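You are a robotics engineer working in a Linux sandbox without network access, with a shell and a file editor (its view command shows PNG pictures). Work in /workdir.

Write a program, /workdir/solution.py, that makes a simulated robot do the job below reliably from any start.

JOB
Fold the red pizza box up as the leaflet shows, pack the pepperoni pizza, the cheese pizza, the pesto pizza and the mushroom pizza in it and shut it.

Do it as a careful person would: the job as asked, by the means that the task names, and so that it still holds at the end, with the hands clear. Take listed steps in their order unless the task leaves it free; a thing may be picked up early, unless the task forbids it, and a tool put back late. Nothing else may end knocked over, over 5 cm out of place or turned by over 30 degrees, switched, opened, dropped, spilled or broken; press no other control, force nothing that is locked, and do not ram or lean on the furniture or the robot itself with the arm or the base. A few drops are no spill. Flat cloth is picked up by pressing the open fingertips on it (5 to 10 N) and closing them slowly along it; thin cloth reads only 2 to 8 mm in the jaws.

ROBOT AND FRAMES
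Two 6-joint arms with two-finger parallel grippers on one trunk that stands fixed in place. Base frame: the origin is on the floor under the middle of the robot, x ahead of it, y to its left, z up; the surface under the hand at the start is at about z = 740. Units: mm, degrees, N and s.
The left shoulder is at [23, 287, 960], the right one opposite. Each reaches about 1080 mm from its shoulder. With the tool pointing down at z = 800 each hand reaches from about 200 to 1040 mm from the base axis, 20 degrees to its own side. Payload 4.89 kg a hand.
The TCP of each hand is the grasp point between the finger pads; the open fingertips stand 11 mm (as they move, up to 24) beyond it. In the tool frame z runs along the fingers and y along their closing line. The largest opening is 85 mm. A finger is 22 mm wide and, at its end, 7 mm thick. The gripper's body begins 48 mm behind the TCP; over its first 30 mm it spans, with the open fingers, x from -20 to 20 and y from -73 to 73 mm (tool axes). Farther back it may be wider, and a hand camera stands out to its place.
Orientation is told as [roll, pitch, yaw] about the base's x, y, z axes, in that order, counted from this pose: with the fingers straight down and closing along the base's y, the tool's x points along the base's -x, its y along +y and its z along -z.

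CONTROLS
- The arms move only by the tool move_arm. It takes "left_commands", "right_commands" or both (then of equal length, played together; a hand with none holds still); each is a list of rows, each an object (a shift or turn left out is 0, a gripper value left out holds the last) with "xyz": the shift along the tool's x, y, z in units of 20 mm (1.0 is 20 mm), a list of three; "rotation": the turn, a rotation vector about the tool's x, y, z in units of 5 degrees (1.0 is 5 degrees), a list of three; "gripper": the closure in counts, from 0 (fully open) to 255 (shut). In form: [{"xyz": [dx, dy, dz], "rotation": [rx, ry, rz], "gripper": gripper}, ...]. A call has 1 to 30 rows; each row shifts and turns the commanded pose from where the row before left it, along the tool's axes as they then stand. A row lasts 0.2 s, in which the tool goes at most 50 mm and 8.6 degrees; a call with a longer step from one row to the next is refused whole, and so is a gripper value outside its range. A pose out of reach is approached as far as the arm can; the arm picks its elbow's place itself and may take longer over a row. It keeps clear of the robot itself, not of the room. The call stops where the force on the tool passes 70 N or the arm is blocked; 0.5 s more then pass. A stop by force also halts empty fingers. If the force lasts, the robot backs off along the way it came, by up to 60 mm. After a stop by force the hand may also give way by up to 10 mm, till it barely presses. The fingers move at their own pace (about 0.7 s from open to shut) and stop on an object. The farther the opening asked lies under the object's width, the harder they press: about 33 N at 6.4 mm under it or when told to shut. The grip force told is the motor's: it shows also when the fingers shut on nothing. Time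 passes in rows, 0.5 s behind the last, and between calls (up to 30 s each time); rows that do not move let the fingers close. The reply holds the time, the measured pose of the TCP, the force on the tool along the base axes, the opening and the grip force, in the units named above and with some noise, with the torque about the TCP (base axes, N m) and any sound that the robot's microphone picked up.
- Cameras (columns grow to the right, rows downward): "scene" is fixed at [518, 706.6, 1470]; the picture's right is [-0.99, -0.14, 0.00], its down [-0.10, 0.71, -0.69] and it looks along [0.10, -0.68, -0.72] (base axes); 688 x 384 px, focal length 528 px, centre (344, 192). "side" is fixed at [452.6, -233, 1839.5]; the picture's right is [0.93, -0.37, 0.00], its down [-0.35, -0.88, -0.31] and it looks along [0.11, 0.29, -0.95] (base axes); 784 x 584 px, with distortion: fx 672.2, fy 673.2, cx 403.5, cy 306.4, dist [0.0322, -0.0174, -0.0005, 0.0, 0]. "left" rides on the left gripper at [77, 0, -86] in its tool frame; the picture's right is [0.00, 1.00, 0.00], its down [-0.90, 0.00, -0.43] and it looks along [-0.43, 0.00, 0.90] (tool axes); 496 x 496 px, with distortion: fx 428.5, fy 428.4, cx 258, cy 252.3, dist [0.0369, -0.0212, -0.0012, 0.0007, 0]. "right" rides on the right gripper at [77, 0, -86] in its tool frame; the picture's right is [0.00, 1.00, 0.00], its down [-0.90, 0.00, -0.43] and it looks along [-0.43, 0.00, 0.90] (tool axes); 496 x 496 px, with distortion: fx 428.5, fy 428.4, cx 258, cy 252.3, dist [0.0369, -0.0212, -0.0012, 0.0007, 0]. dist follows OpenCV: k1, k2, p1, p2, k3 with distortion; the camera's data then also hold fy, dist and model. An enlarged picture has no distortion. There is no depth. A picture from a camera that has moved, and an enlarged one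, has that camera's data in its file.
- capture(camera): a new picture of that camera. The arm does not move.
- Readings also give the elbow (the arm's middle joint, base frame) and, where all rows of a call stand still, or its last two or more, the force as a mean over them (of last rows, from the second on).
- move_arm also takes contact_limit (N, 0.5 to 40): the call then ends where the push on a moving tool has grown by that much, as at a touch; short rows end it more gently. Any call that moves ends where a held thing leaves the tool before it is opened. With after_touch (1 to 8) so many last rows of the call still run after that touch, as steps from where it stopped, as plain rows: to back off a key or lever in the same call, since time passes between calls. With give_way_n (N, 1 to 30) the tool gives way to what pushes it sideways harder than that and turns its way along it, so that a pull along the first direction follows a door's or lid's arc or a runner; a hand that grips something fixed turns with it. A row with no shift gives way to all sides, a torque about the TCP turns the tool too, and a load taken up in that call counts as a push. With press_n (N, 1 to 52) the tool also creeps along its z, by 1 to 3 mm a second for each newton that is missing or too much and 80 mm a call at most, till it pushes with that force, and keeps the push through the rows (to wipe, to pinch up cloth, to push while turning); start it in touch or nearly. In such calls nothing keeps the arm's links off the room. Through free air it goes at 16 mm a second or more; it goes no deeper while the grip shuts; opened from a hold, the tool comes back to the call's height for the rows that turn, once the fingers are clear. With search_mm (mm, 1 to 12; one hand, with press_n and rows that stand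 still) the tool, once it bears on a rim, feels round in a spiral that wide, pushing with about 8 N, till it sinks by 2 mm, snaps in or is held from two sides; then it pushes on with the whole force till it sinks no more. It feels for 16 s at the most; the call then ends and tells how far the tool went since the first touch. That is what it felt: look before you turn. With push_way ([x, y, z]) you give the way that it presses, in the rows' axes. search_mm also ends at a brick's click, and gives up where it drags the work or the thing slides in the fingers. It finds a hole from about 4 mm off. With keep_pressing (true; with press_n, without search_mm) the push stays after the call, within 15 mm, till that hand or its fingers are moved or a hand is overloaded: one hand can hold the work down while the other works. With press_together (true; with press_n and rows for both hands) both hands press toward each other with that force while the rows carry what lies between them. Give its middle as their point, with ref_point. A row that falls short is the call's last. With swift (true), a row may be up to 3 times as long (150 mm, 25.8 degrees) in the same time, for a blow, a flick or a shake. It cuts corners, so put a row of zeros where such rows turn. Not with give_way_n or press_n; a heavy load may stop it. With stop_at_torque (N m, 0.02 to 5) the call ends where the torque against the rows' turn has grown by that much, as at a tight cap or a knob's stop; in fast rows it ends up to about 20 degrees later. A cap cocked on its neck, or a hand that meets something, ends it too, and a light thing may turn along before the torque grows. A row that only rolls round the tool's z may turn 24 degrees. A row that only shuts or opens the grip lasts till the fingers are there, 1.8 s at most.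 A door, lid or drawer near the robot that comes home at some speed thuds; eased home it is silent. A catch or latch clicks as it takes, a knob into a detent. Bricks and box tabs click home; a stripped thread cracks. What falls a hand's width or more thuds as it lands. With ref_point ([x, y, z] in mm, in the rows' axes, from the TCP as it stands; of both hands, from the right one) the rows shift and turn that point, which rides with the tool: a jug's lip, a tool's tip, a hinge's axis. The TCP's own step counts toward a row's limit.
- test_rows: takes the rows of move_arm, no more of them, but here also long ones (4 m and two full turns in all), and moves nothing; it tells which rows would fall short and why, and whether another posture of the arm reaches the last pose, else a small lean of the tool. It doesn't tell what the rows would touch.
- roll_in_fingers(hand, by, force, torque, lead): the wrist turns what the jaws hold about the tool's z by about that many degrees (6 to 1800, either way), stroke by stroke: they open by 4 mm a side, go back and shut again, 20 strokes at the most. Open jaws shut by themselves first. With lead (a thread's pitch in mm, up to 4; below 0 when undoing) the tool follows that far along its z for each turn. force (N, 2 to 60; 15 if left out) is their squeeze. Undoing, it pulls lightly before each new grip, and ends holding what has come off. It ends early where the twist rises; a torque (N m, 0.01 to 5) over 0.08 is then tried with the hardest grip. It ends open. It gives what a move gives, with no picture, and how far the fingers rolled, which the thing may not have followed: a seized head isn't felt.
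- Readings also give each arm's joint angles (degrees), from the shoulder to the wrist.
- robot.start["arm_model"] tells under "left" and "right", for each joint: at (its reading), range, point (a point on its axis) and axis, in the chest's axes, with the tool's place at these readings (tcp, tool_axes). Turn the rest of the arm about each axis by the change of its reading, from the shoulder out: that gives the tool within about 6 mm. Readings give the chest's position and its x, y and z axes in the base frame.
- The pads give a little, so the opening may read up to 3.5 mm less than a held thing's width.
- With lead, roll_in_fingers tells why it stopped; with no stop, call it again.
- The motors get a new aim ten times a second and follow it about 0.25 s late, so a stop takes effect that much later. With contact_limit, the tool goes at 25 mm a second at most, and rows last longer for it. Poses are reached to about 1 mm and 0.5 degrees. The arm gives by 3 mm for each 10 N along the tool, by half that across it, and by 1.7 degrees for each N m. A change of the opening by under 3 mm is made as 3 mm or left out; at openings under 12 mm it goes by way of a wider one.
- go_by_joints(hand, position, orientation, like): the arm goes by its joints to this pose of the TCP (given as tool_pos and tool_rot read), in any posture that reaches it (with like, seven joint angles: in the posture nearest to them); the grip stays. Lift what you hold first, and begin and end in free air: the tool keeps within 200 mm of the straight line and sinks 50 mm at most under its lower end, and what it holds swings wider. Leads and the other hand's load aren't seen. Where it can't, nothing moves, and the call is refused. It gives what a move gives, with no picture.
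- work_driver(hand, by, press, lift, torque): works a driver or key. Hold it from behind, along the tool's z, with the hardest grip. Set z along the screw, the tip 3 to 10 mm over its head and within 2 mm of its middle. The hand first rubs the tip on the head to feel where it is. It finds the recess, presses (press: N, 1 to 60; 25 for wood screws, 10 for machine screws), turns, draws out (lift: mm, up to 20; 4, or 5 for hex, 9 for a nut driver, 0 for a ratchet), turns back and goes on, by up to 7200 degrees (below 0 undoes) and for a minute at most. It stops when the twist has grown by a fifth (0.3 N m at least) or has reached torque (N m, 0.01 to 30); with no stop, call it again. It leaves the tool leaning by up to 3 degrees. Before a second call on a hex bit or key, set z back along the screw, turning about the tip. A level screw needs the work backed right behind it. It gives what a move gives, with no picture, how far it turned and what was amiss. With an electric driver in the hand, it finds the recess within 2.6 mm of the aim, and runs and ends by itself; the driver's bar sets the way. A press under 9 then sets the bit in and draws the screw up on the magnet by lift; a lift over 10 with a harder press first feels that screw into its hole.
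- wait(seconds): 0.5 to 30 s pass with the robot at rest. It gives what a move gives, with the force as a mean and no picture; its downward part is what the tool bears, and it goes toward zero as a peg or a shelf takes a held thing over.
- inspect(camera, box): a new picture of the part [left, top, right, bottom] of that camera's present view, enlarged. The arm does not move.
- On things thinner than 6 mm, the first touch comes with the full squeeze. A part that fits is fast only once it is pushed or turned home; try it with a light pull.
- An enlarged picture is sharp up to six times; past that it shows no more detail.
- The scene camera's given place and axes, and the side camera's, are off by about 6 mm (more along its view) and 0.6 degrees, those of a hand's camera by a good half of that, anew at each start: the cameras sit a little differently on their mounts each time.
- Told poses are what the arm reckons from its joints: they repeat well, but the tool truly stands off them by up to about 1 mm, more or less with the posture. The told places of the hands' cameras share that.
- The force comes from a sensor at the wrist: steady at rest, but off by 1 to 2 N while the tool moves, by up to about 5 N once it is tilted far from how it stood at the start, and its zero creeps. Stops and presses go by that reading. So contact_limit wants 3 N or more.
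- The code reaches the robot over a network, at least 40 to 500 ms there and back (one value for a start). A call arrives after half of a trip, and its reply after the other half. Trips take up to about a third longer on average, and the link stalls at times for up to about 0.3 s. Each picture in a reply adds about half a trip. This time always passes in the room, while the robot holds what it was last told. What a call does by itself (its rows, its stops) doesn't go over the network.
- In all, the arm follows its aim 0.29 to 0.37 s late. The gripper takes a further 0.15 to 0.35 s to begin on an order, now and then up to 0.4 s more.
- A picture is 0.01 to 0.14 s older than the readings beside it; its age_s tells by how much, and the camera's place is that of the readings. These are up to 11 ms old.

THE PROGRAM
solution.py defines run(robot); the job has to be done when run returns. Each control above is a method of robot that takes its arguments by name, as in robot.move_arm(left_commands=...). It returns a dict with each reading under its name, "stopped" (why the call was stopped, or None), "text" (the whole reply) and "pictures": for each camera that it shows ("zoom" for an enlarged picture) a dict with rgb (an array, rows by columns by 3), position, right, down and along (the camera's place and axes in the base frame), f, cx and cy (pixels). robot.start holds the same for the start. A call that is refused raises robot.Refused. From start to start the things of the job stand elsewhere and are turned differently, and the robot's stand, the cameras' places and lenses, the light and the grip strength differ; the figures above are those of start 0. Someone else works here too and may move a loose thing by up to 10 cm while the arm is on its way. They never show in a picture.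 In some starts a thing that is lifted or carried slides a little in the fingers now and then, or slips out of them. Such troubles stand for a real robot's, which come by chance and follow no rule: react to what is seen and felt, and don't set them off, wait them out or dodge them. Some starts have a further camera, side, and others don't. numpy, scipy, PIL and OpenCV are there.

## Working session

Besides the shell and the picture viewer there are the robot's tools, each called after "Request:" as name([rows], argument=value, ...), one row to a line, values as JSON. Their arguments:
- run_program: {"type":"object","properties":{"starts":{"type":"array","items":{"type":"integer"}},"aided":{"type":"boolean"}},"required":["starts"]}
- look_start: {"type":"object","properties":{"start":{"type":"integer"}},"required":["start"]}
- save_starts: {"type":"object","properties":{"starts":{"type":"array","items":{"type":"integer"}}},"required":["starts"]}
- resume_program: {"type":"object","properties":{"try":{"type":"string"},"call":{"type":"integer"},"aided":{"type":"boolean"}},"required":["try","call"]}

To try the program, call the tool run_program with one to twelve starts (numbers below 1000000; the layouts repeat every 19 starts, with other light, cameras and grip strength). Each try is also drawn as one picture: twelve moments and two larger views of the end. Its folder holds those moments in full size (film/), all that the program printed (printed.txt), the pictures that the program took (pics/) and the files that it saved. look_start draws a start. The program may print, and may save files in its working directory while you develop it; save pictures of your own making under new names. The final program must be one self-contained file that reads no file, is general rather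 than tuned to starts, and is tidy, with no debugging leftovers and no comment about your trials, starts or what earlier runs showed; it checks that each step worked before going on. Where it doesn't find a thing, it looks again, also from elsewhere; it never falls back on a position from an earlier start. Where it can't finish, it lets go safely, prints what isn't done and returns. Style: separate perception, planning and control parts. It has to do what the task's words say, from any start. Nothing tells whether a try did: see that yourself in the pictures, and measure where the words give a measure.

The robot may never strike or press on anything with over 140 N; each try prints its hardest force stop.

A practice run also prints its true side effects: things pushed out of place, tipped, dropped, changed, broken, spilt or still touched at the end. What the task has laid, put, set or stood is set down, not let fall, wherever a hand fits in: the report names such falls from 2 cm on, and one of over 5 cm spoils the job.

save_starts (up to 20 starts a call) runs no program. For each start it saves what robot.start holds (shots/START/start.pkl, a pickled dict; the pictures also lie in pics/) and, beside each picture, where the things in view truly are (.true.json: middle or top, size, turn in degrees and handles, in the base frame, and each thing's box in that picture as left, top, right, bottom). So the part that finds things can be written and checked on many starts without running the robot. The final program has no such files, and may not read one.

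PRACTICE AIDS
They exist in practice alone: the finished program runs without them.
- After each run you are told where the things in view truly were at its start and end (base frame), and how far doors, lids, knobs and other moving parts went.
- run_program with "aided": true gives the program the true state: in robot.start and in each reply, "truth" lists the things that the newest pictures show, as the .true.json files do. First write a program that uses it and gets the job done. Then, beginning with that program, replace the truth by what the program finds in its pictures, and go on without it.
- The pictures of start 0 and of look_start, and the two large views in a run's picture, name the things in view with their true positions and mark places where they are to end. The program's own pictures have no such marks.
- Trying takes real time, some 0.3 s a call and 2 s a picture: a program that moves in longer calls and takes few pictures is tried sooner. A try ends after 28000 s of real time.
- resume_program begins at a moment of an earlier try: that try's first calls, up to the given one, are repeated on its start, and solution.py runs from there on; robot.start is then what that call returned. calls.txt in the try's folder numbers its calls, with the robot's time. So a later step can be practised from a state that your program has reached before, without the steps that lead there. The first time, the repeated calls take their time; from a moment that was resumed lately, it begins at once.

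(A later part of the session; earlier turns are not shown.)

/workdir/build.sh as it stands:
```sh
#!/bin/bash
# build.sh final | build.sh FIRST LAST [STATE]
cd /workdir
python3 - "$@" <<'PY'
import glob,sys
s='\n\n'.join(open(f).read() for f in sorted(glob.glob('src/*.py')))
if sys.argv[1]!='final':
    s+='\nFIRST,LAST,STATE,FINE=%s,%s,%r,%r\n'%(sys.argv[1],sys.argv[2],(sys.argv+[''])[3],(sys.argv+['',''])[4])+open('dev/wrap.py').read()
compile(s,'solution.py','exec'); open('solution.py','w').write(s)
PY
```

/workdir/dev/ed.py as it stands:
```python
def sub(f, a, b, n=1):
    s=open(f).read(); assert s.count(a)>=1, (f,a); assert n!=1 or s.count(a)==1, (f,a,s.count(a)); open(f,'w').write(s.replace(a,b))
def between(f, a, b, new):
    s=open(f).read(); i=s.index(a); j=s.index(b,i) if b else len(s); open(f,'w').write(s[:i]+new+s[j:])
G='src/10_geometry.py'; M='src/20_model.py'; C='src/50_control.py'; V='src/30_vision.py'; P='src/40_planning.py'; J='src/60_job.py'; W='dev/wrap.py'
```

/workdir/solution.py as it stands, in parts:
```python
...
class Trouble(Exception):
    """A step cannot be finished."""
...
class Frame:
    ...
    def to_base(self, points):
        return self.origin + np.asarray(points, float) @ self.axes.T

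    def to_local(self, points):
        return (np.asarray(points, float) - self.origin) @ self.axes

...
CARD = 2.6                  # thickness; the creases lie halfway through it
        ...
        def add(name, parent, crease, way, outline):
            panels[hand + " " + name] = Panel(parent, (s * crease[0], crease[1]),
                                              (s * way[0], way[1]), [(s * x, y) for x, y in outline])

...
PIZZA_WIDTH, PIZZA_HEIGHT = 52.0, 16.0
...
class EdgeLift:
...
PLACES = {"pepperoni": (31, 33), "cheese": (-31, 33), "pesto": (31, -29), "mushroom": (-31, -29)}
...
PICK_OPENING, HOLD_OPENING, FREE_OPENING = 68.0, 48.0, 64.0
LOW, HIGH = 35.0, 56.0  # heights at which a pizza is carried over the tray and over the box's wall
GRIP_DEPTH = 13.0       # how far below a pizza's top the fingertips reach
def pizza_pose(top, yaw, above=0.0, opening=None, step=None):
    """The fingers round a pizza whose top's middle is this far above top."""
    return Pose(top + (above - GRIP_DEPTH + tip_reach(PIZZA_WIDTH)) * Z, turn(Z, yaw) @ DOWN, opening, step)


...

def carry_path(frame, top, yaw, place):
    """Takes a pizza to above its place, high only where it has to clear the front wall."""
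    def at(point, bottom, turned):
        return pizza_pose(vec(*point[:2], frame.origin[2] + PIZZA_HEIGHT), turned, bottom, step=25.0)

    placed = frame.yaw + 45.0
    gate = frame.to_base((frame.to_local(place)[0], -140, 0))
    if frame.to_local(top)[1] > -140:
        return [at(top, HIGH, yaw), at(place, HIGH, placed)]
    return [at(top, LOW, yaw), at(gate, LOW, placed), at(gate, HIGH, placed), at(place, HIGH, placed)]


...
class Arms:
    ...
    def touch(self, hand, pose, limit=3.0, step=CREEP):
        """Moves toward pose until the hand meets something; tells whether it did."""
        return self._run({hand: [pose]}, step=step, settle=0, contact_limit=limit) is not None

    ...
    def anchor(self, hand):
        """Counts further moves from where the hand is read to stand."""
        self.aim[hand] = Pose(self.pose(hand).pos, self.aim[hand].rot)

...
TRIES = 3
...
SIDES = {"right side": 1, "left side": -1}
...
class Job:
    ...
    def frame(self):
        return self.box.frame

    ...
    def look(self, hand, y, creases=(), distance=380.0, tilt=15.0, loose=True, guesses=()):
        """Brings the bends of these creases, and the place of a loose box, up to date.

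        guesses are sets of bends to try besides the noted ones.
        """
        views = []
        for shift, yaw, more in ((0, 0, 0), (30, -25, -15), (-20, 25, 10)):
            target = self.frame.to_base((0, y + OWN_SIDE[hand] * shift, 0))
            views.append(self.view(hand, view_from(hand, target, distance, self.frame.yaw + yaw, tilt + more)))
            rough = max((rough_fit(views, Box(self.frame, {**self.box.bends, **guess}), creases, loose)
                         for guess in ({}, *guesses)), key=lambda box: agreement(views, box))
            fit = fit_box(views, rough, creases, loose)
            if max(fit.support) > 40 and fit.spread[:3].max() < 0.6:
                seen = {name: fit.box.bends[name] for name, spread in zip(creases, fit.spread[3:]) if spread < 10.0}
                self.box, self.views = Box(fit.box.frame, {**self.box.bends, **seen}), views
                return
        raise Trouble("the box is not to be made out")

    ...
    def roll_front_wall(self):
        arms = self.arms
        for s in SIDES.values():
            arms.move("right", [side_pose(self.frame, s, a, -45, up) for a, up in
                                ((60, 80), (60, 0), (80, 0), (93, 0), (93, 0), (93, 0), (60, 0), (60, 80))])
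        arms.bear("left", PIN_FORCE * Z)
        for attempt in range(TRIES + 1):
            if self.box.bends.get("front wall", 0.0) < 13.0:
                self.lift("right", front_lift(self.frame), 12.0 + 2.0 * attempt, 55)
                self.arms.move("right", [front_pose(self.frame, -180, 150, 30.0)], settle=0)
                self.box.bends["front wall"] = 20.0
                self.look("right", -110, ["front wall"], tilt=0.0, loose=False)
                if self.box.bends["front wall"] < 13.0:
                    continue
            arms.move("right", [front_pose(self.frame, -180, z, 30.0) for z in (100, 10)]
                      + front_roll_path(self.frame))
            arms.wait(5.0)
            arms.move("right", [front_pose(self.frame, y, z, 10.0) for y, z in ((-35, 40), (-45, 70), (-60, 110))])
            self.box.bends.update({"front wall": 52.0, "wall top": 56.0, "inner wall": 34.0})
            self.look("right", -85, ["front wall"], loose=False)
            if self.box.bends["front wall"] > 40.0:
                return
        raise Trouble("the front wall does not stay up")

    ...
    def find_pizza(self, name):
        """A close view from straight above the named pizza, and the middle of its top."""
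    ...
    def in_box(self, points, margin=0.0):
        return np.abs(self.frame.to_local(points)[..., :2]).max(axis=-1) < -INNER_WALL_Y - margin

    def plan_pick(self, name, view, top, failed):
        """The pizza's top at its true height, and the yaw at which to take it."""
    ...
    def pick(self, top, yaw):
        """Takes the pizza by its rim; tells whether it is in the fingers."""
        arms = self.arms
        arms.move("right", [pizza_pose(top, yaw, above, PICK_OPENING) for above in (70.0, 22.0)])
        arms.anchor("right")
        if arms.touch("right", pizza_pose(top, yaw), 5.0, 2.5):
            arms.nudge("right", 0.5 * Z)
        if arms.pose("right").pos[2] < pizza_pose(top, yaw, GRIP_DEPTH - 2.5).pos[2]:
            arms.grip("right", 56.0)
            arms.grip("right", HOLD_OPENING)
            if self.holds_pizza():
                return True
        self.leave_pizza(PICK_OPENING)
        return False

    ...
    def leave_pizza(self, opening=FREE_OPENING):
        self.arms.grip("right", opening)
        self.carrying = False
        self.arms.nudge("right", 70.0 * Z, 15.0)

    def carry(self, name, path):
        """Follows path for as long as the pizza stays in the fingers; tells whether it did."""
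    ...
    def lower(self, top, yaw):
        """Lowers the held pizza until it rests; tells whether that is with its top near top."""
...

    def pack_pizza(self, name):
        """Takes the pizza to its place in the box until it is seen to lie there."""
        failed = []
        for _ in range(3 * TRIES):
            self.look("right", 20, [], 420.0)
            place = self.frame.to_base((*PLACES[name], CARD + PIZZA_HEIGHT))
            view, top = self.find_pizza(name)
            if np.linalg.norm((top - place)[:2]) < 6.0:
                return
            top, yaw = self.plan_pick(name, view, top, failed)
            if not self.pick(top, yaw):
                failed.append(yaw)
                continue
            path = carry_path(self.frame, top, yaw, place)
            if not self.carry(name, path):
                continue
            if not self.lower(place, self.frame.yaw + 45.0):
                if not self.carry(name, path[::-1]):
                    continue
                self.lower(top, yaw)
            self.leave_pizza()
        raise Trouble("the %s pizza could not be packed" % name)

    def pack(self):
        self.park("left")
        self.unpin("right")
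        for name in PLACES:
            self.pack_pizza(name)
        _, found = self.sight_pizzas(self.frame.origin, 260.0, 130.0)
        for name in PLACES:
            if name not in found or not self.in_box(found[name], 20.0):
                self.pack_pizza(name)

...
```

```bash
cd /workdir && for d in runs/060_start{1,2,6,7} runs/061_start{16,8} runs/066_start{10,15,17,18}; do echo "== $d"; grep -v "dev\|as was asked" $d/log.txt | awk '/right hand\): the held/{print prev; f=1; n=0; next} f&&/carry|touch/&&n==0{print; n=1; next} f&&n==1&&/pick r|STEP/{print; f=0} {prev=$0}' | cut -c1-100; done
```

```text
== runs/060_start1
   164 lock_front_wall r [  2.7 -71.3  41. ] [-1.7 -2.8  2.4] 36.8 1.5 {'rfe': 90, 'fw': 88, 'lfe': 
   185 touch r [ 0.1 68.1  8.9] [0.3 0.4 0.5] 0.0 18.2  box [-0.4  1. ] 0.3
STEP 7 folding the lid's wings call 218 t 652.4 [566.4 116.8 740. ] -1.2 {'rs': 89, 'rbe': 88, 'bw':
== runs/060_start2
   152 lock_front_wall r [  1.3 -71.   39.7] [-0.5 -2.7 -2.2] 37.6 0.8 {'fw': 87, 'rfe': 89} box [0.
   172 touch r [-1.8 68.5  9.2] [-0.4  0.6  0.8] 0.0 12.5  box [1.1 0.6] 0.0
STEP 7 folding the lid's wings call 205 t 598.1 [596.4  40.2 740. ] -2.2 {'bw': 42, 'rbe': 90, 'rs':
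== runs/060_start6
   172 lock_front_wall r [ -1.3 -72.7  40.2] [-0.8 -0.6  1.6] 37.5 0.5 {'fw': 85, 'rfe': 90} box [-0
   192 touch r [-1.7 67.4  8.8] [-0.3  0.3  1.2] 0.0 16.9  box [1.4 1.5] 0.5
STEP 7 folding the lid's wings call 226 t 674.1 [598.8  39.4 740. ] 1.2 {'lbe': 89, 'ls': 89, 'bw': 
== runs/060_start7
   165 lock_front_wall r [  0.5 -71.7  39.2] [ 1.4 -2.6  0.3] 36.9 0.3 {'fw': 87} box [-0.2  0.9] -0
   186 touch r [-1.2 67.1  9.1] [-0.2  0.3  1.3] 0.0 33.8  box [1.8 2. ] 0.5
STEP 7 folding the lid's wings call 219 t 691.5 [589.2 143.2 740. ] -2.0 {'rbe': 88, 'bw': 42, 'rs':
== runs/061_start16
   159 lock_front_wall r [  0.9 -72.1  39. ] [ 0.6 -1.8  0.3] 37.2 0.3 {'wt': 59} box [0.3 1.7] -0.2
   179 touch r [ 0.1 66.8  9.6] [-0.7  0.4  1.3] 0.0 26.8  box [0.7 1.8] 0.1
STEP 7 folding the lid's wings call 211 t 668.1 [586.8  43.  740. ] -0.5 {'ls': 89, 'lfe': 90, 'lbe'
== runs/061_start8
   182 lock_front_wall r [ -0.  -71.1  39.1] [-1.  -0.4  0.3] 37.6 1.1 {'rfe': 93} box [-0.3  0.2] 0
   203 touch r [ 1.9 69.2  8.7] [0.2 0.1 0.8] 0.0 25.8  box [-0.9 -0.1] 0.2
STEP 7 folding the lid's wings call 235 t 645.7 [591.8  42.2 740. ] 0.0 {'ls': 89, 'bw': 42, 'fw': 8
== runs/066_start10
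   159 lock_front_wall r [  0.9 -71.3  40.9] [-0.4 -2.  -0.6] 36.6 0.8 {'lfe': 89, 'rfe': 93} box [-
   179 touch r [-0.5 69.4  9. ] [0.7 0.1 1.1] 0.0 29.0  box [-0.3 -0.3] 0.2
STEP 7 folding the lid's wings call 211 t 661.1 [566.6  92.2 740. ] -0.2 {'ls': 89, 'bw': 42, 'lbe':
== runs/066_start15
   295 carry r [  30.9 -139.6   56.3] [-0.3 -0.2 -1.2] 51.5 17.2  pep [ -0.3  -1.1 -15.3] box [ 0.9 
   296 carry r [32.2 32.7 56.5] [ 0.4 -1.1 -0.9] 46.8 0.1  box [ 0.9 -0.9] 0.2
   304 pick r [ 30.9 -11.3  23.9] [ 0.2 -0.6 -1. ] 67.9 0.1  pep [  0.4  -1.5 -36.9] box [ 1.1 -0.7]
   307 pick r [ 30.6 -11.5   2.7] [ 0.  -0.8 -0.6] 51.1 16.7  pep [  0.7  -0.3 -14.7] box [ 1.1 -0.7
   308 carry r [ 31.1 -11.6  56.7] [ 0.  -0.8 -1.4] 47.7 0.2  pep [  0.3  -0.2 -69.7] box [ 1.1 -0.7
   314 pick r [ 31.  -10.6  24.5] [ 0.3 -0.8 -0.9] 68.5 0.1  pep [  0.4  -1.2 -37.5] box [ 1.  -0.9]
== runs/066_start17
   162 lock_front_wall r [ -0.9 -71.1  40.8] [ 0.1 -0.4 -1. ] 36.7 0.4 {'lfe': 93} box [0.3 0.8] -0.
   182 touch r [-1.4 67.5  9.5] [-0.1 -0.2  1.1] 0.0 25.8  box [0.6 1.2] 0.0
STEP 7 folding the lid's wings call 215 t 622.9 [593.2  39.6 740. ] -0.5 {'lbe': 88, 'bw': 42, 'ls':
== runs/066_start18
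   152 lock_front_wall r [ -0.2 -70.4  41.1] [-0.7 -1.4  0.7] 37.3 0.6 {'lfe': 91} box [ 0.6 -0.2] -
   172 touch r [-2.3 68.8  8.9] [ 0.2 -0.1  1.2] 0.0 33.8  box [1.9 0.5] 0.2
STEP 7 folding the lid's wings call 205 t 631.5 [590.4  39.6 740. ] -1.0 {'ls': 89, 'lbe': 90, 'bw':
```

```bash
cd /workdir && PYTHONPATH=dev python3 - <<'E'
from ed import *
sub(C,'''        """Moves toward pose until the hand meets something; tells whether it did."""
''','''        """Moves from rest toward pose until the hand meets something; tells whether it did."""
        self.anchor(hand)
''')
sub(J,'''        arms.anchor("right")
        if arms.touch("right", pizza_pose(top, yaw), 5.0, 2.5):''','''        if arms.touch("right", pizza_pose(top, yaw), 5.0, 2.5):''')
sub(J,"            if max(fit.support) > 40 and fit.spread[:3].max() < 0.6:","            if (max(fit.support) > 40 or sum(fit.support) > 55) and fit.spread[:3].max() < 0.6:")
sub(J,'self.look("right", -110, ["front wall"], tilt=0.0, loose=False)','self.look("right", -110, ["front wall", *SIDES], tilt=0.0, loose=False)')
sub(J,'self.look("right", -85, ["front wall"], loose=False)','self.look("right", -85, ["front wall", *SIDES], loose=False)')
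between(J,"    def pack_pizza(self, name):","    def pack(self):",'''    def transfer(self, name, top, yaw, place):
        """Sets the held pizza down at place or, if that is blocked, where it was; false if it slips out."""
        path = carry_path(self.frame, top, yaw, place, self.in_box(top, 20.0))
        if not self.carry(name, path):
            return False
        if not self.lower(place, self.frame.yaw + 45.0):
            if not self.carry(name, path[::-1]):
                return False
            self.lower(top, yaw)
        self.leave_pizza()
        return True

    def pack_pizza(self, name):
        """Takes the pizza to its place in the box until it is set down and seen to lie there."""
        failed, fell = [], False
        for _ in range(4 * TRIES):
            self.look("right", 20, [], 420.0)
            place = self.frame.to_base((*PLACES[name], CARD + PIZZA_HEIGHT))
            view, top = self.find_pizza(name)
            if not fell and np.linalg.norm((top - place)[:2]) < 6.0:
                return
            top, yaw = self.plan_pick(name, view, top, failed)
            if self.pick(top, yaw):
                fell = not self.transfer(name, top, yaw, place)
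            else:
                failed.append(yaw)
        raise Trouble("the %s pizza could not be packed" % name)

''')
sub(P,"def carry_path(frame, top, yaw, place):","def carry_path(frame, top, yaw, place, inside):")
sub(P,'''    if frame.to_local(top)[1] > -140:
        return [at(top, HIGH, yaw), at(place, HIGH, placed)]
''','''    if frame.to_local(top)[1] > -140:
        height = LOW if inside else HIGH
        return [at(top, height, yaw), at(place, height, placed)]
''')
sub(P,"# heights at which a pizza is carried over the tray and over the box's wall","# heights at which a pizza is carried over other pizzas and over the box's wall")
E
./build.sh final; python3 -m pyflakes solution.py 2>&1 | head; awk 'length>120' solution.py | wc -l; python3 - <<'E'
import re,ast
s=open('/workdir/solution.py').read()
t=ast.parse(s)
names=set()
for n in ast.walk(t):
    if isinstance(n,(ast.FunctionDef,ast.ClassDef)): names.add(n.name)
    if isinstance(n,ast.Name) and isinstance(n.ctx,ast.Store) and n.id.isupper(): names.add(n.id)
print([n for n in names if len(re.findall(r'\b'+n+r'\b',s))<2])
E
```

```text
python3.13: No module named pyflakes
1
['run', 'FLAP_WIDTH']
```

Request:
run_program(starts=[108,120,130,117,105,128])

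```text
start 108: the program ran to its end; ended at 959 s after 383 calls; force stops 0; side effects: none; picture: runs/067_start108/film.png
truly, at the start (base frame, mm): red pizza box middle [598.0, 55.0, 741.0], turned -18.0 degrees; pepperoni pizza middle [675.0, -328.0, 753.0], turned 92.0 degrees; red pizza box inside top [599.0, 57.0, 743.0], turned -18.0 degrees; cheese pizza middle [671.0, -240.0, 753.0], turned 132.0 degrees; pesto pizza middle [587.0, -331.0, 753.0], turned 172.0 degrees; mushroom pizza middle [584.0, -243.0, 753.0], turned -148.0 degrees; red pizza box left side middle [501.0, 87.0, 741.0], turned to 0.0 degrees (shut 90.0, open 0.0); red pizza box left back ear middle [534.0, 188.0, 741.0], turned to 0.0 degrees (shut 90.0, open 0.0); pizza project tray middle [629.0, -286.0, 748.0], turned 92.0 degrees; red pizza box back wall middle [631.0, 157.0, 741.0], turned to -0.0 degrees (shut 90.0, open 0.0); red pizza box left front ear middle [467.0, -17.0, 741.0], turned to -0.0 degrees (shut 90.0, open 0.0); red pizza box front wall middle [565.0, -47.0, 741.0], turned to -0.0 degrees (shut 90.0, open 0.0); red pizza box right side middle [695.0, 24.0, 741.0], turned to 0.0 degrees (shut 90.0, open 0.0); red pizza box wall top middle [557.0, -70.0, 741.0], turned to -0.0 degrees (shut 90.0, open 0.0); red pizza box right back ear middle [728.0, 125.0, 741.0], turned to 0.0 degrees (shut 90.0, open 0.0); red pizza box left lid wing middle [576.0, 285.0, 741.0], turned to 0.0 degrees (shut 90.0, open 0.0)
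truly, at the end (base frame, mm): red pizza box middle [593.0, 40.0, 741.0], turned -2.0 degrees; pepperoni pizza middle [626.0, 74.0, 751.0], turned 124.0 degrees; red pizza box inside top [593.0, 42.0, 743.0], turned -2.0 degrees; cheese pizza middle [563.0, 75.0, 751.0], turned 143.0 degrees; pesto pizza middle [624.0, 11.0, 751.0], turned 172.0 degrees; mushroom pizza middle [560.0, 11.0, 751.0], turned -148.0 degrees; red pizza box left lid wing middle [517.0, 48.0, 765.0], turned to 90.5 degrees (shut 90.0, open 0.0); red pizza box left side middle [512.0, 43.0, 762.0], turned to 89.3 degrees (shut 90.0, open 0.0); red pizza box lid middle [593.0, 47.0, 780.0], turned to 94.4 degrees (shut 90.0, open 0.0); red pizza box left back ear middle [538.0, 126.0, 762.0], turned to 89.3 degrees (shut 90.0, open 0.0); red pizza box wall top middle [590.0, -43.0, 782.0], turned to 90.7 degrees (shut 90.0, open 0.0); red pizza box left front ear middle [534.0, -41.0, 762.0], turned to 89.5 degrees (shut 90.0, open 0.0); red pizza box lid flap middle [591.0, -35.0, 762.0], turned to 85.1 degrees (shut 90.0, open 0.0); red pizza box inner wall middle [591.0, -39.0, 762.0], turned to 88.3 degrees (shut 90.0, open 0.0); red pizza box back wall middle [596.0, 128.0, 762.0], turned to 87.0 degrees (shut 90.0, open 0.0); red pizza box front wall middle [590.0, -47.0, 762.0], turned to 89.3 degrees (shut 90.0, open 0.0)
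truly, parts that move: red pizza box left side turns from 90 (shut) to 0 (open) degrees: 0 at the start, 0 to 145 on the way, 89.3 at the end; red pizza box left back ear turns from 90 (shut) to 0 (open) degrees: 0 at the start, -25.3 to 156 on the way, 89.3 at the end; red pizza box back wall turns from 90 (shut) to 0 (open) degrees: -0 at the start, -0 to 90.7 on the way, 87 at the end; red pizza box left front ear turns from 90 (shut) to 0 (open) degrees: -0 at the start, -25.3 to 148.7 on the way, 89.5 at the end; red pizza box front wall turns from 90 (shut) to 0 (open) degrees: -0 at the start, -0 to 90.8 on the way, 89.3 at the end; red pizza box right side turns from 90 (shut) to 0 (open) degrees: 0 at the start, 0 to 145.2 on the way, 89.3 at the end; red pizza box wall top turns from 90 (shut) to 0 (open) degrees: -0 at the start, -0 to 97.9 on the way, 90.7 at the end; red pizza box right back ear turns from 90 (shut) to 0 (open) degrees: 0 at the start, -25.8 to 150.6 on the way, 89.3 at the end
The box is folded, packed and shut.

start 120: the program ran to its end; ended at 1045 s after 408 calls; force stops 0; side effects: none; picture: runs/067_start120/film.png
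truly, at the start (base frame, mm): red pizza box middle [708.0, 99.0, 741.0], turned 46.0 degrees; pepperoni pizza middle [784.0, -296.0, 753.0], turned 159.0 degrees; red pizza box inside top [707.0, 101.0, 743.0], turned 46.0 degrees; cheese pizza middle [702.0, -264.0, 753.0], turned -161.0 degrees; pesto pizza middle [752.0, -378.0, 753.0], turned -121.0 degrees; mushroom pizza middle [670.0, -346.0, 753.0], turned -81.0 degrees; red pizza box left back ear middle [560.0, 101.0, 741.0], turned to 0.0 degrees (shut 90.0, open 0.0); red pizza box left side middle [637.0, 26.0, 741.0], turned to 0.0 degrees (shut 90.0, open 0.0); red pizza box back wall middle [631.0, 174.0, 741.0], turned to -0.0 degrees (shut 90.0, open 0.0); red pizza box left lid wing middle [491.0, 181.0, 741.0], turned to 0.0 degrees (shut 90.0, open 0.0); red pizza box left front ear middle [715.0, -50.0, 741.0], turned to -0.0 degrees (shut 90.0, open 0.0); red pizza box lid middle [558.0, 246.0, 741.0], turned to 0.0 degrees (shut 90.0, open 0.0); red pizza box front wall middle [785.0, 25.0, 741.0], turned to -0.0 degrees (shut 90.0, open 0.0); red pizza box wall top middle [802.0, 8.0, 741.0], turned to -0.0 degrees (shut 90.0, open 0.0); pizza project tray middle [727.0, -321.0, 748.0], turned 159.0 degrees; red pizza box right back ear middle [703.0, 247.0, 741.0], turned to 0.0 degrees (shut 90.0, open 0.0)
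truly, at the end (base frame, mm): red pizza box middle [589.0, 40.0, 741.0], turned 0.0 degrees; pepperoni pizza middle [619.0, 74.0, 751.0], turned -161.0 degrees; red pizza box inside top [589.0, 42.0, 743.0], turned 0.0 degrees; cheese pizza middle [557.0, 74.0, 751.0], turned -151.0 degrees; pesto pizza middle [620.0, 11.0, 751.0], turned -86.0 degrees; mushroom pizza middle [557.0, 8.0, 751.0], turned -72.0 degrees; red pizza box left lid wing middle [513.0, 44.0, 765.0], turned to 92.1 degrees (shut 90.0, open 0.0); red pizza box left side middle [507.0, 39.0, 762.0], turned to 89.2 degrees (shut 90.0, open 0.0); red pizza box lid middle [589.0, 47.0, 781.0], turned to 93.9 degrees (shut 90.0, open 0.0); red pizza box left back ear middle [530.0, 123.0, 762.0], turned to 89.3 degrees (shut 90.0, open 0.0); red pizza box left front ear middle [534.0, -44.0, 762.0], turned to 89.5 degrees (shut 90.0, open 0.0); red pizza box wall top middle [590.0, -43.0, 782.0], turned to 91.2 degrees (shut 90.0, open 0.0); red pizza box lid flap middle [590.0, -35.0, 764.0], turned to 85.5 degrees (shut 90.0, open 0.0); red pizza box inner wall middle [590.0, -40.0, 762.0], turned to 87.8 degrees (shut 90.0, open 0.0); red pizza box back wall middle [588.0, 128.0, 762.0], turned to 87.0 degrees (shut 90.0, open 0.0); red pizza box front wall middle [590.0, -47.0, 762.0], turned to 89.3 degrees (shut 90.0, open 0.0)
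truly, parts that move: red pizza box left back ear turns from 90 (shut) to 0 (open) degrees: 0 at the start, -27.9 to 152.5 on the way, 89.3 at the end; red pizza box left side turns from 90 (shut) to 0 (open) degrees: 0 at the start, 0 to 146.2 on the way, 89.2 at the end; red pizza box back wall turns from 90 (shut) to 0 (open) degrees: -0 at the start, -0 to 90.6 on the way, 87 at the end; red pizza box left lid wing turns from 90 (shut) to 0 (open) degrees: 0 at the start, -0.3 to 159.9 on the way, 92.1 at the end; red pizza box left front ear turns from 90 (shut) to 0 (open) degrees: -0 at the start, -27.9 to 151.8 on the way, 89.5 at the end; red pizza box lid turns from 90 (shut) to 0 (open) degrees: 0 at the start, -2.9 to 93.9 on the way, 93.9 at the end; red pizza box front wall turns from 90 (shut) to 0 (open) degrees: -0 at the start, -0 to 90.7 on the way, 89.3 at the end; red pizza box wall top turns from 90 (shut) to 0 (open) degrees: -0 at the start, -0 to 97.8 on the way, 91.2 at the end
The box is folded, packed and shut.

start 130: the program ran to its end; ended at 1037 s after 410 calls; force stops 0; side effects: none; picture: runs/067_start130/film.png
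truly, at the start (base frame, mm): red pizza box middle [653.0, -82.0, 741.0], turned -94.0 degrees; pepperoni pizza middle [777.0, -291.0, 753.0], turned -164.0 degrees; red pizza box inside top [655.0, -82.0, 743.0], turned -94.0 degrees; cheese pizza middle [692.0, -315.0, 753.0], turned -124.0 degrees; pesto pizza middle [801.0, -375.0, 753.0], turned -84.0 degrees; mushroom pizza middle [717.0, -400.0, 753.0], turned -44.0 degrees; red pizza box left front ear middle [552.0, 27.0, 741.0], turned to -0.0 degrees (shut 90.0, open 0.0); red pizza box left side middle [660.0, 20.0, 741.0], turned to 0.0 degrees (shut 90.0, open 0.0); red pizza box front wall middle [546.0, -75.0, 741.0], turned to -0.0 degrees (shut 90.0, open 0.0); red pizza box wall top middle [523.0, -73.0, 741.0], turned to 0.0 degrees (shut 90.0, open 0.0); red pizza box inner wall middle [499.0, -71.0, 741.0], turned to 0.0 degrees (shut 90.0, open 0.0); red pizza box left back ear middle [767.0, 12.0, 741.0], turned to 0.0 degrees (shut 90.0, open 0.0); red pizza box right front ear middle [538.0, -176.0, 741.0], turned to -0.0 degrees (shut 90.0, open 0.0); red pizza box back wall middle [760.0, -89.0, 741.0], turned to -0.0 degrees (shut 90.0, open 0.0); red pizza box right side middle [646.0, -184.0, 741.0], turned to 0.0 degrees (shut 90.0, open 0.0); pizza project tray middle [747.0, -345.0, 748.0], turned -164.0 degrees
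truly, at the end (base frame, mm): red pizza box middle [593.0, 36.0, 741.0], turned -1.0 degrees; pepperoni pizza middle [624.0, 68.0, 751.0], turned -154.0 degrees; red pizza box inside top [593.0, 38.0, 743.0], turned -1.0 degrees; cheese pizza middle [561.0, 69.0, 751.0], turned 177.0 degrees; pesto pizza middle [621.0, 6.0, 751.0], turned -34.0 degrees; mushroom pizza middle [560.0, 6.0, 751.0], turned -14.0 degrees; red pizza box left lid wing middle [519.0, 43.0, 765.0], turned to 102.4 degrees (shut 90.0, open 0.0); red pizza box left side middle [511.0, 38.0, 762.0], turned to 89.3 degrees (shut 90.0, open 0.0); red pizza box lid middle [593.0, 43.0, 781.0], turned to 94.3 degrees (shut 90.0, open 0.0); red pizza box left back ear middle [536.0, 121.0, 762.0], turned to 89.3 degrees (shut 90.0, open 0.0); red pizza box left front ear middle [535.0, -46.0, 762.0], turned to 89.5 degrees (shut 90.0, open 0.0); red pizza box wall top middle [591.0, -47.0, 783.0], turned to 90.5 degrees (shut 90.0, open 0.0); red pizza box lid flap middle [591.0, -39.0, 762.0], turned to 85.2 degrees (shut 90.0, open 0.0); red pizza box inner wall middle [591.0, -43.0, 762.0], turned to 88.5 degrees (shut 90.0, open 0.0); red pizza box back wall middle [595.0, 124.0, 762.0], turned to 87.1 degrees (shut 90.0, open 0.0); red pizza box front wall middle [591.0, -50.0, 762.0], turned to 89.3 degrees (shut 90.0, open 0.0)
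truly, parts that move: red pizza box left front ear turns from 90 (shut) to 0 (open) degrees: -0 at the start, -39.1 to 152.4 on the way, 89.5 at the end; red pizza box left side turns from 90 (shut) to 0 (open) degrees: 0 at the start, 0 to 149 on the way, 89.3 at the end; red pizza box front wall turns from 90 (shut) to 0 (open) degrees: -0 at the start, -0.1 to 90.6 on the way, 89.3 at the end; red pizza box wall top turns from 90 (shut) to 0 (open) degrees: 0 at the start, 0 to 98.1 on the way, 90.5 at the end; red pizza box inner wall turns from 90 (shut) to 0 (open) degrees: 0 at the start, -1.4 to 108.3 on the way, 88.5 at the end; red pizza box left back ear turns from 90 (shut) to 0 (open) degrees: 0 at the start, -39 to 153.5 on the way, 89.3 at the end; red pizza box right front ear turns from 90 (shut) to 0 (open) degrees: -0 at the start, -23.3 to 149.1 on the way, 89.5 at the end; red pizza box back wall turns from 90 (shut) to 0 (open) degrees: -0 at the start, -0 to 90.6 on the way, 87.1 at the end
The box is folded, packed and shut.

start 117: the program ran to its end; ended at 1126 s after 387 calls; force stops 0; side effects: none; picture: runs/067_start117/film.png
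truly, at the start (base frame, mm): red pizza box middle [708.0, 80.0, 741.0], turned -15.0 degrees; pepperoni pizza middle [803.0, -313.0, 753.0], turned 124.0 degrees; red pizza box inside top [709.0, 81.0, 743.0], turned -15.0 degrees; cheese pizza middle [755.0, -239.0, 753.0], turned 164.0 degrees; pesto pizza middle [730.0, -361.0, 753.0], turned -156.0 degrees; mushroom pizza middle [681.0, -288.0, 753.0], turned -116.0 degrees; red pizza box left side middle [609.0, 106.0, 741.0], turned to 0.0 degrees (shut 90.0, open 0.0); red pizza box left front ear middle [582.0, 1.0, 741.0], turned to -0.0 degrees (shut 90.0, open 0.0); red pizza box left back ear middle [637.0, 209.0, 741.0], turned to 0.0 degrees (shut 90.0, open 0.0); red pizza box front wall middle [681.0, -24.0, 741.0], turned to -0.0 degrees (shut 90.0, open 0.0); red pizza box back wall middle [736.0, 183.0, 741.0], turned to -0.0 degrees (shut 90.0, open 0.0); red pizza box wall top middle [674.0, -47.0, 741.0], turned to -0.0 degrees (shut 90.0, open 0.0); red pizza box inner wall middle [668.0, -70.0, 741.0], turned to 0.0 degrees (shut 90.0, open 0.0); pizza project tray middle [742.0, -300.0, 748.0], turned 124.0 degrees; red pizza box left lid wing middle [673.0, 308.0, 741.0], turned to 0.0 degrees (shut 90.0, open 0.0); red pizza box right side middle [807.0, 53.0, 741.0], turned to 0.0 degrees (shut 90.0, open 0.0)
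truly, at the end (base frame, mm): red pizza box middle [592.0, 34.0, 741.0], turned -1.0 degrees; pepperoni pizza middle [624.0, 66.0, 751.0], turned 154.0 degrees; red pizza box inside top [592.0, 36.0, 743.0], turned -1.0 degrees; cheese pizza middle [561.0, 68.0, 751.0], turned 163.0 degrees; pesto pizza middle [622.0, 3.0, 751.0], turned -117.0 degrees; mushroom pizza middle [561.0, 3.0, 751.0], turned -116.0 degrees; red pizza box left lid wing middle [516.0, 40.0, 765.0], turned to 94.2 degrees (shut 90.0, open 0.0); red pizza box left side middle [510.0, 36.0, 762.0], turned to 89.3 degrees (shut 90.0, open 0.0); red pizza box lid middle [592.0, 41.0, 780.0], turned to 94.3 degrees (shut 90.0, open 0.0); red pizza box left back ear middle [535.0, 119.0, 762.0], turned to 89.3 degrees (shut 90.0, open 0.0); red pizza box wall top middle [591.0, -49.0, 782.0], turned to 91.2 degrees (shut 90.0, open 0.0); red pizza box left front ear middle [535.0, -48.0, 762.0], turned to 89.5 degrees (shut 90.0, open 0.0); red pizza box lid flap middle [591.0, -41.0, 762.0], turned to 85.1 degrees (shut 90.0, open 0.0); red pizza box back wall middle [594.0, 122.0, 762.0], turned to 87.1 degrees (shut 90.0, open 0.0); red pizza box inner wall middle [591.0, -45.0, 762.0], turned to 87.8 degrees (shut 90.0, open 0.0); red pizza box front wall middle [591.0, -52.0, 762.0], turned to 89.3 degrees (shut 90.0, open 0.0)
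truly, parts that move: red pizza box left side turns from 90 (shut) to 0 (open) degrees: 0 at the start, 0 to 145.9 on the way, 89.3 at the end; red pizza box left front ear turns from 90 (shut) to 0 (open) degrees: -0 at the start, -27.8 to 148.7 on the way, 89.5 at the end; red pizza box left back ear turns from 90 (shut) to 0 (open) degrees: 0 at the start, -27.8 to 152.9 on the way, 89.3 at the end; red pizza box front wall turns from 90 (shut) to 0 (open) degrees: -0 at the start, -0 to 90.7 on the way, 89.3 at the end; red pizza box back wall turns from 90 (shut) to 0 (open) degrees: -0 at the start, -0 to 90.6 on the way, 87.1 at the end; red pizza box wall top turns from 90 (shut) to 0 (open) degrees: -0 at the start, -0 to 97.9 on the way, 91.2 at the end; red pizza box inner wall turns from 90 (shut) to 0 (open) degrees: 0 at the start, 0 to 108.8 on the way, 87.8 at the end; red pizza box left lid wing turns from 90 (shut) to 0 (open) degrees: 0 at the start, -0.1 to 162.8 on the way, 94.2 at the end
The box is folded, packed and shut.

start 105: the program ran to its end; ended at 1074 s after 397 calls; force stops 0; side effects: none; picture: runs/067_start105/film.png
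truly, at the start (base frame, mm): red pizza box middle [591.0, 55.0, 741.0], turned -1.0 degrees; pepperoni pizza middle [610.0, -235.0, 753.0], turned -55.0 degrees; red pizza box inside top [591.0, 57.0, 743.0], turned -1.0 degrees; cheese pizza middle [661.0, -306.0, 753.0], turned -15.0 degrees; pesto pizza middle [681.0, -184.0, 753.0], turned 25.0 degrees; mushroom pizza middle [732.0, -255.0, 753.0], turned 65.0 degrees; red pizza box left back ear middle [491.0, 163.0, 741.0], turned to 0.0 degrees (shut 90.0, open 0.0); red pizza box back wall middle [593.0, 162.0, 741.0], turned to -0.0 degrees (shut 90.0, open 0.0); red pizza box left lid wing middle [501.0, 268.0, 741.0], turned to 0.0 degrees (shut 90.0, open 0.0); red pizza box lid middle [594.0, 264.0, 741.0], turned to 0.0 degrees (shut 90.0, open 0.0); red pizza box left side middle [489.0, 56.0, 741.0], turned to 0.0 degrees (shut 90.0, open 0.0); red pizza box right back ear middle [695.0, 161.0, 741.0], turned to 0.0 degrees (shut 90.0, open 0.0); red pizza box right lid wing middle [687.0, 266.0, 741.0], turned to 0.0 degrees (shut 90.0, open 0.0); pizza project tray middle [671.0, -245.0, 748.0], turned -55.0 degrees; red pizza box right side middle [694.0, 54.0, 741.0], turned to 0.0 degrees (shut 90.0, open 0.0); red pizza box lid flap middle [595.0, 362.0, 741.0], turned to 0.0 degrees (shut 90.0, open 0.0)
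truly, at the end (base frame, mm): red pizza box middle [568.0, 80.0, 741.0], turned -3.0 degrees; pepperoni pizza middle [599.0, 111.0, 751.0], turned -45.0 degrees; red pizza box inside top [568.0, 82.0, 743.0], turned -3.0 degrees; cheese pizza middle [538.0, 115.0, 751.0], turned 14.0 degrees; pesto pizza middle [595.0, 48.0, 751.0], turned 25.0 degrees; mushroom pizza middle [534.0, 51.0, 751.0], turned 65.0 degrees; red pizza box left lid wing middle [492.0, 89.0, 765.0], turned to 93.4 degrees (shut 90.0, open 0.0); red pizza box left side middle [486.0, 85.0, 762.0], turned to 89.3 degrees (shut 90.0, open 0.0); red pizza box lid middle [568.0, 87.0, 781.0], turned to 94.1 degrees (shut 90.0, open 0.0); red pizza box left back ear middle [514.0, 167.0, 762.0], turned to 89.3 degrees (shut 90.0, open 0.0); red pizza box left front ear middle [507.0, 0.0, 762.0], turned to 89.5 degrees (shut 90.0, open 0.0); red pizza box wall top middle [563.0, -3.0, 782.0], turned to 91.3 degrees (shut 90.0, open 0.0); red pizza box lid flap middle [564.0, 5.0, 763.0], turned to 85.3 degrees (shut 90.0, open 0.0); red pizza box inner wall middle [564.0, 1.0, 762.0], turned to 87.8 degrees (shut 90.0, open 0.0); red pizza box front wall middle [563.0, -7.0, 762.0], turned to 89.3 degrees (shut 90.0, open 0.0); red pizza box back wall middle [573.0, 168.0, 762.0], turned to 87.0 degrees (shut 90.0, open 0.0)
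truly, parts that move: red pizza box left back ear turns from 90 (shut) to 0 (open) degrees: 0 at the start, -27.9 to 152.8 on the way, 89.3 at the end; red pizza box back wall turns from 90 (shut) to 0 (open) degrees: -0 at the start, -0 to 90.6 on the way, 87 at the end; red pizza box left lid wing turns from 90 (shut) to 0 (open) degrees: 0 at the start, -0.1 to 157 on the way, 93.4 at the end; red pizza box lid turns from 90 (shut) to 0 (open) degrees: 0 at the start, -4 to 94.1 on the way, 94.1 at the end; red pizza box left side turns from 90 (shut) to 0 (open) degrees: 0 at the start, 0 to 146.5 on the way, 89.3 at the end; red pizza box right back ear turns from 90 (shut) to 0 (open) degrees: 0 at the start, -24.7 to 150.1 on the way, 89.3 at the end; red pizza box right lid wing turns from 90 (shut) to 0 (open) degrees: 0 at the start, 0 to 166.2 on the way, 98.6 at the end; red pizza box right side turns from 90 (shut) to 0 (open) degrees: 0 at the start, 0 to 144.8 on the way, 89.3 at the end
The box is folded, packed and shut.

start 128: the program ran to its end; ended at 1192 s after 437 calls; force stops 1, the hardest at 70 N; side effects: none; picture: runs/067_start128/film.png
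truly, at the start (base frame, mm): red pizza box middle [427.0, -2.0, 741.0], turned -107.0 degrees; pepperoni pizza middle [446.0, -328.0, 753.0], turned 1.0 degrees; red pizza box inside top [429.0, -3.0, 743.0], turned -107.0 degrees; cheese pizza middle [534.0, -326.0, 753.0], turned 41.0 degrees; pesto pizza middle [444.0, -240.0, 753.0], turned 81.0 degrees; mushroom pizza middle [532.0, -238.0, 753.0], turned 121.0 degrees; red pizza box left lid wing middle [657.0, 26.0, 741.0], turned to 0.0 degrees (shut 90.0, open 0.0); red pizza box left back ear middle [558.0, 65.0, 741.0], turned to 0.0 degrees (shut 90.0, open 0.0); red pizza box lid middle [628.0, -62.0, 741.0], turned to 0.0 degrees (shut 90.0, open 0.0); red pizza box back wall middle [530.0, -33.0, 741.0], turned to -0.0 degrees (shut 90.0, open 0.0); red pizza box left side middle [456.0, 96.0, 741.0], turned to 0.0 degrees (shut 90.0, open 0.0); red pizza box lid flap middle [721.0, -90.0, 741.0], turned to 0.0 degrees (shut 90.0, open 0.0); red pizza box right lid wing middle [604.0, -152.0, 741.0], turned to 0.0 degrees (shut 90.0, open 0.0); pizza project tray middle [489.0, -283.0, 748.0], turned 1.0 degrees; red pizza box right back ear middle [500.0, -130.0, 741.0], turned to 0.0 degrees (shut 90.0, open 0.0); pizza box leaflet middle [937.0, 19.0, 873.0], turned -90.0 degrees
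truly, at the end (base frame, mm): red pizza box middle [584.0, 37.0, 741.0], turned 0.0 degrees; pepperoni pizza middle [615.0, 69.0, 751.0], turned -8.0 degrees; red pizza box inside top [584.0, 39.0, 743.0], turned 0.0 degrees; cheese pizza middle [553.0, 69.0, 751.0], turned 42.0 degrees; pesto pizza middle [615.0, 5.0, 751.0], turned 42.0 degrees; mushroom pizza middle [554.0, 6.0, 751.0], turned 73.0 degrees; red pizza box left lid wing middle [508.0, 42.0, 765.0], turned to 92.0 degrees (shut 90.0, open 0.0); red pizza box left side middle [502.0, 38.0, 762.0], turned to 89.3 degrees (shut 90.0, open 0.0); red pizza box lid middle [584.0, 44.0, 780.0], turned to 94.4 degrees (shut 90.0, open 0.0); red pizza box left back ear middle [526.0, 121.0, 762.0], turned to 89.3 degrees (shut 90.0, open 0.0); red pizza box left front ear middle [528.0, -46.0, 762.0], turned to 89.5 degrees (shut 90.0, open 0.0); red pizza box wall top middle [584.0, -46.0, 783.0], turned to 90.3 degrees (shut 90.0, open 0.0); red pizza box lid flap middle [584.0, -38.0, 762.0], turned to 85.1 degrees (shut 90.0, open 0.0); red pizza box inner wall middle [584.0, -42.0, 762.0], turned to 88.7 degrees (shut 90.0, open 0.0); red pizza box back wall middle [585.0, 125.0, 762.0], turned to 87.0 degrees (shut 90.0, open 0.0); red pizza box front wall middle [584.0, -50.0, 762.0], turned to 89.3 degrees (shut 90.0, open 0.0)
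truly, parts that move: red pizza box left lid wing turns from 90 (shut) to 0 (open) degrees: 0 at the start, -0.4 to 158.9 on the way, 92 at the end; red pizza box left back ear turns from 90 (shut) to 0 (open) degrees: 0 at the start, -34 to 149.1 on the way, 89.3 at the end; red pizza box lid turns from 90 (shut) to 0 (open) degrees: 0 at the start, -3.6 to 94.4 on the way, 94.4 at the end; red pizza box back wall turns from 90 (shut) to 0 (open) degrees: -0 at the start, -0 to 90.7 on the way, 87 at the end; red pizza box left side turns from 90 (shut) to 0 (open) degrees: 0 at the start, 0 to 147.9 on the way, 89.3 at the end; red pizza box lid flap turns from 90 (shut) to 0 (open) degrees: 0 at the start, -2.3 to 107.5 on the way, 85.1 at the end; red pizza box right lid wing turns from 90 (shut) to 0 (open) degrees: 0 at the start, 0 to 167.1 on the way, 98 at the end; red pizza box right back ear turns from 90 (shut) to 0 (open) degrees: 0 at the start, -22.8 to 156.8 on the way, 89.3 at the end
The box is folded, packed and shut.
```

```bash
cd /workdir && ./build.sh final && wc -l solution.py && awk 'length>120 {print FILENAME": "FNR": "$0}' solution.py; grep -n FLAP_WIDTH solution.py; ls runs | tail -12; cp solution.py /workdir/dev/solution_067.py
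```

```text
1605 solution.py
solution.py: 1304:                 arms.move("left", [lid_carry_pose(self.frame, r, a) for r, a in ((300, 50), (280, 20), (260, 5), (215, 5))])
107:WING_WIDTH, FLAP_WIDTH = 32.0, 32.0
066_start12
066_start13
066_start15
066_start17
066_start18
066_start9
067_start105
067_start108
067_start117
067_start120
067_start128
067_start130
```

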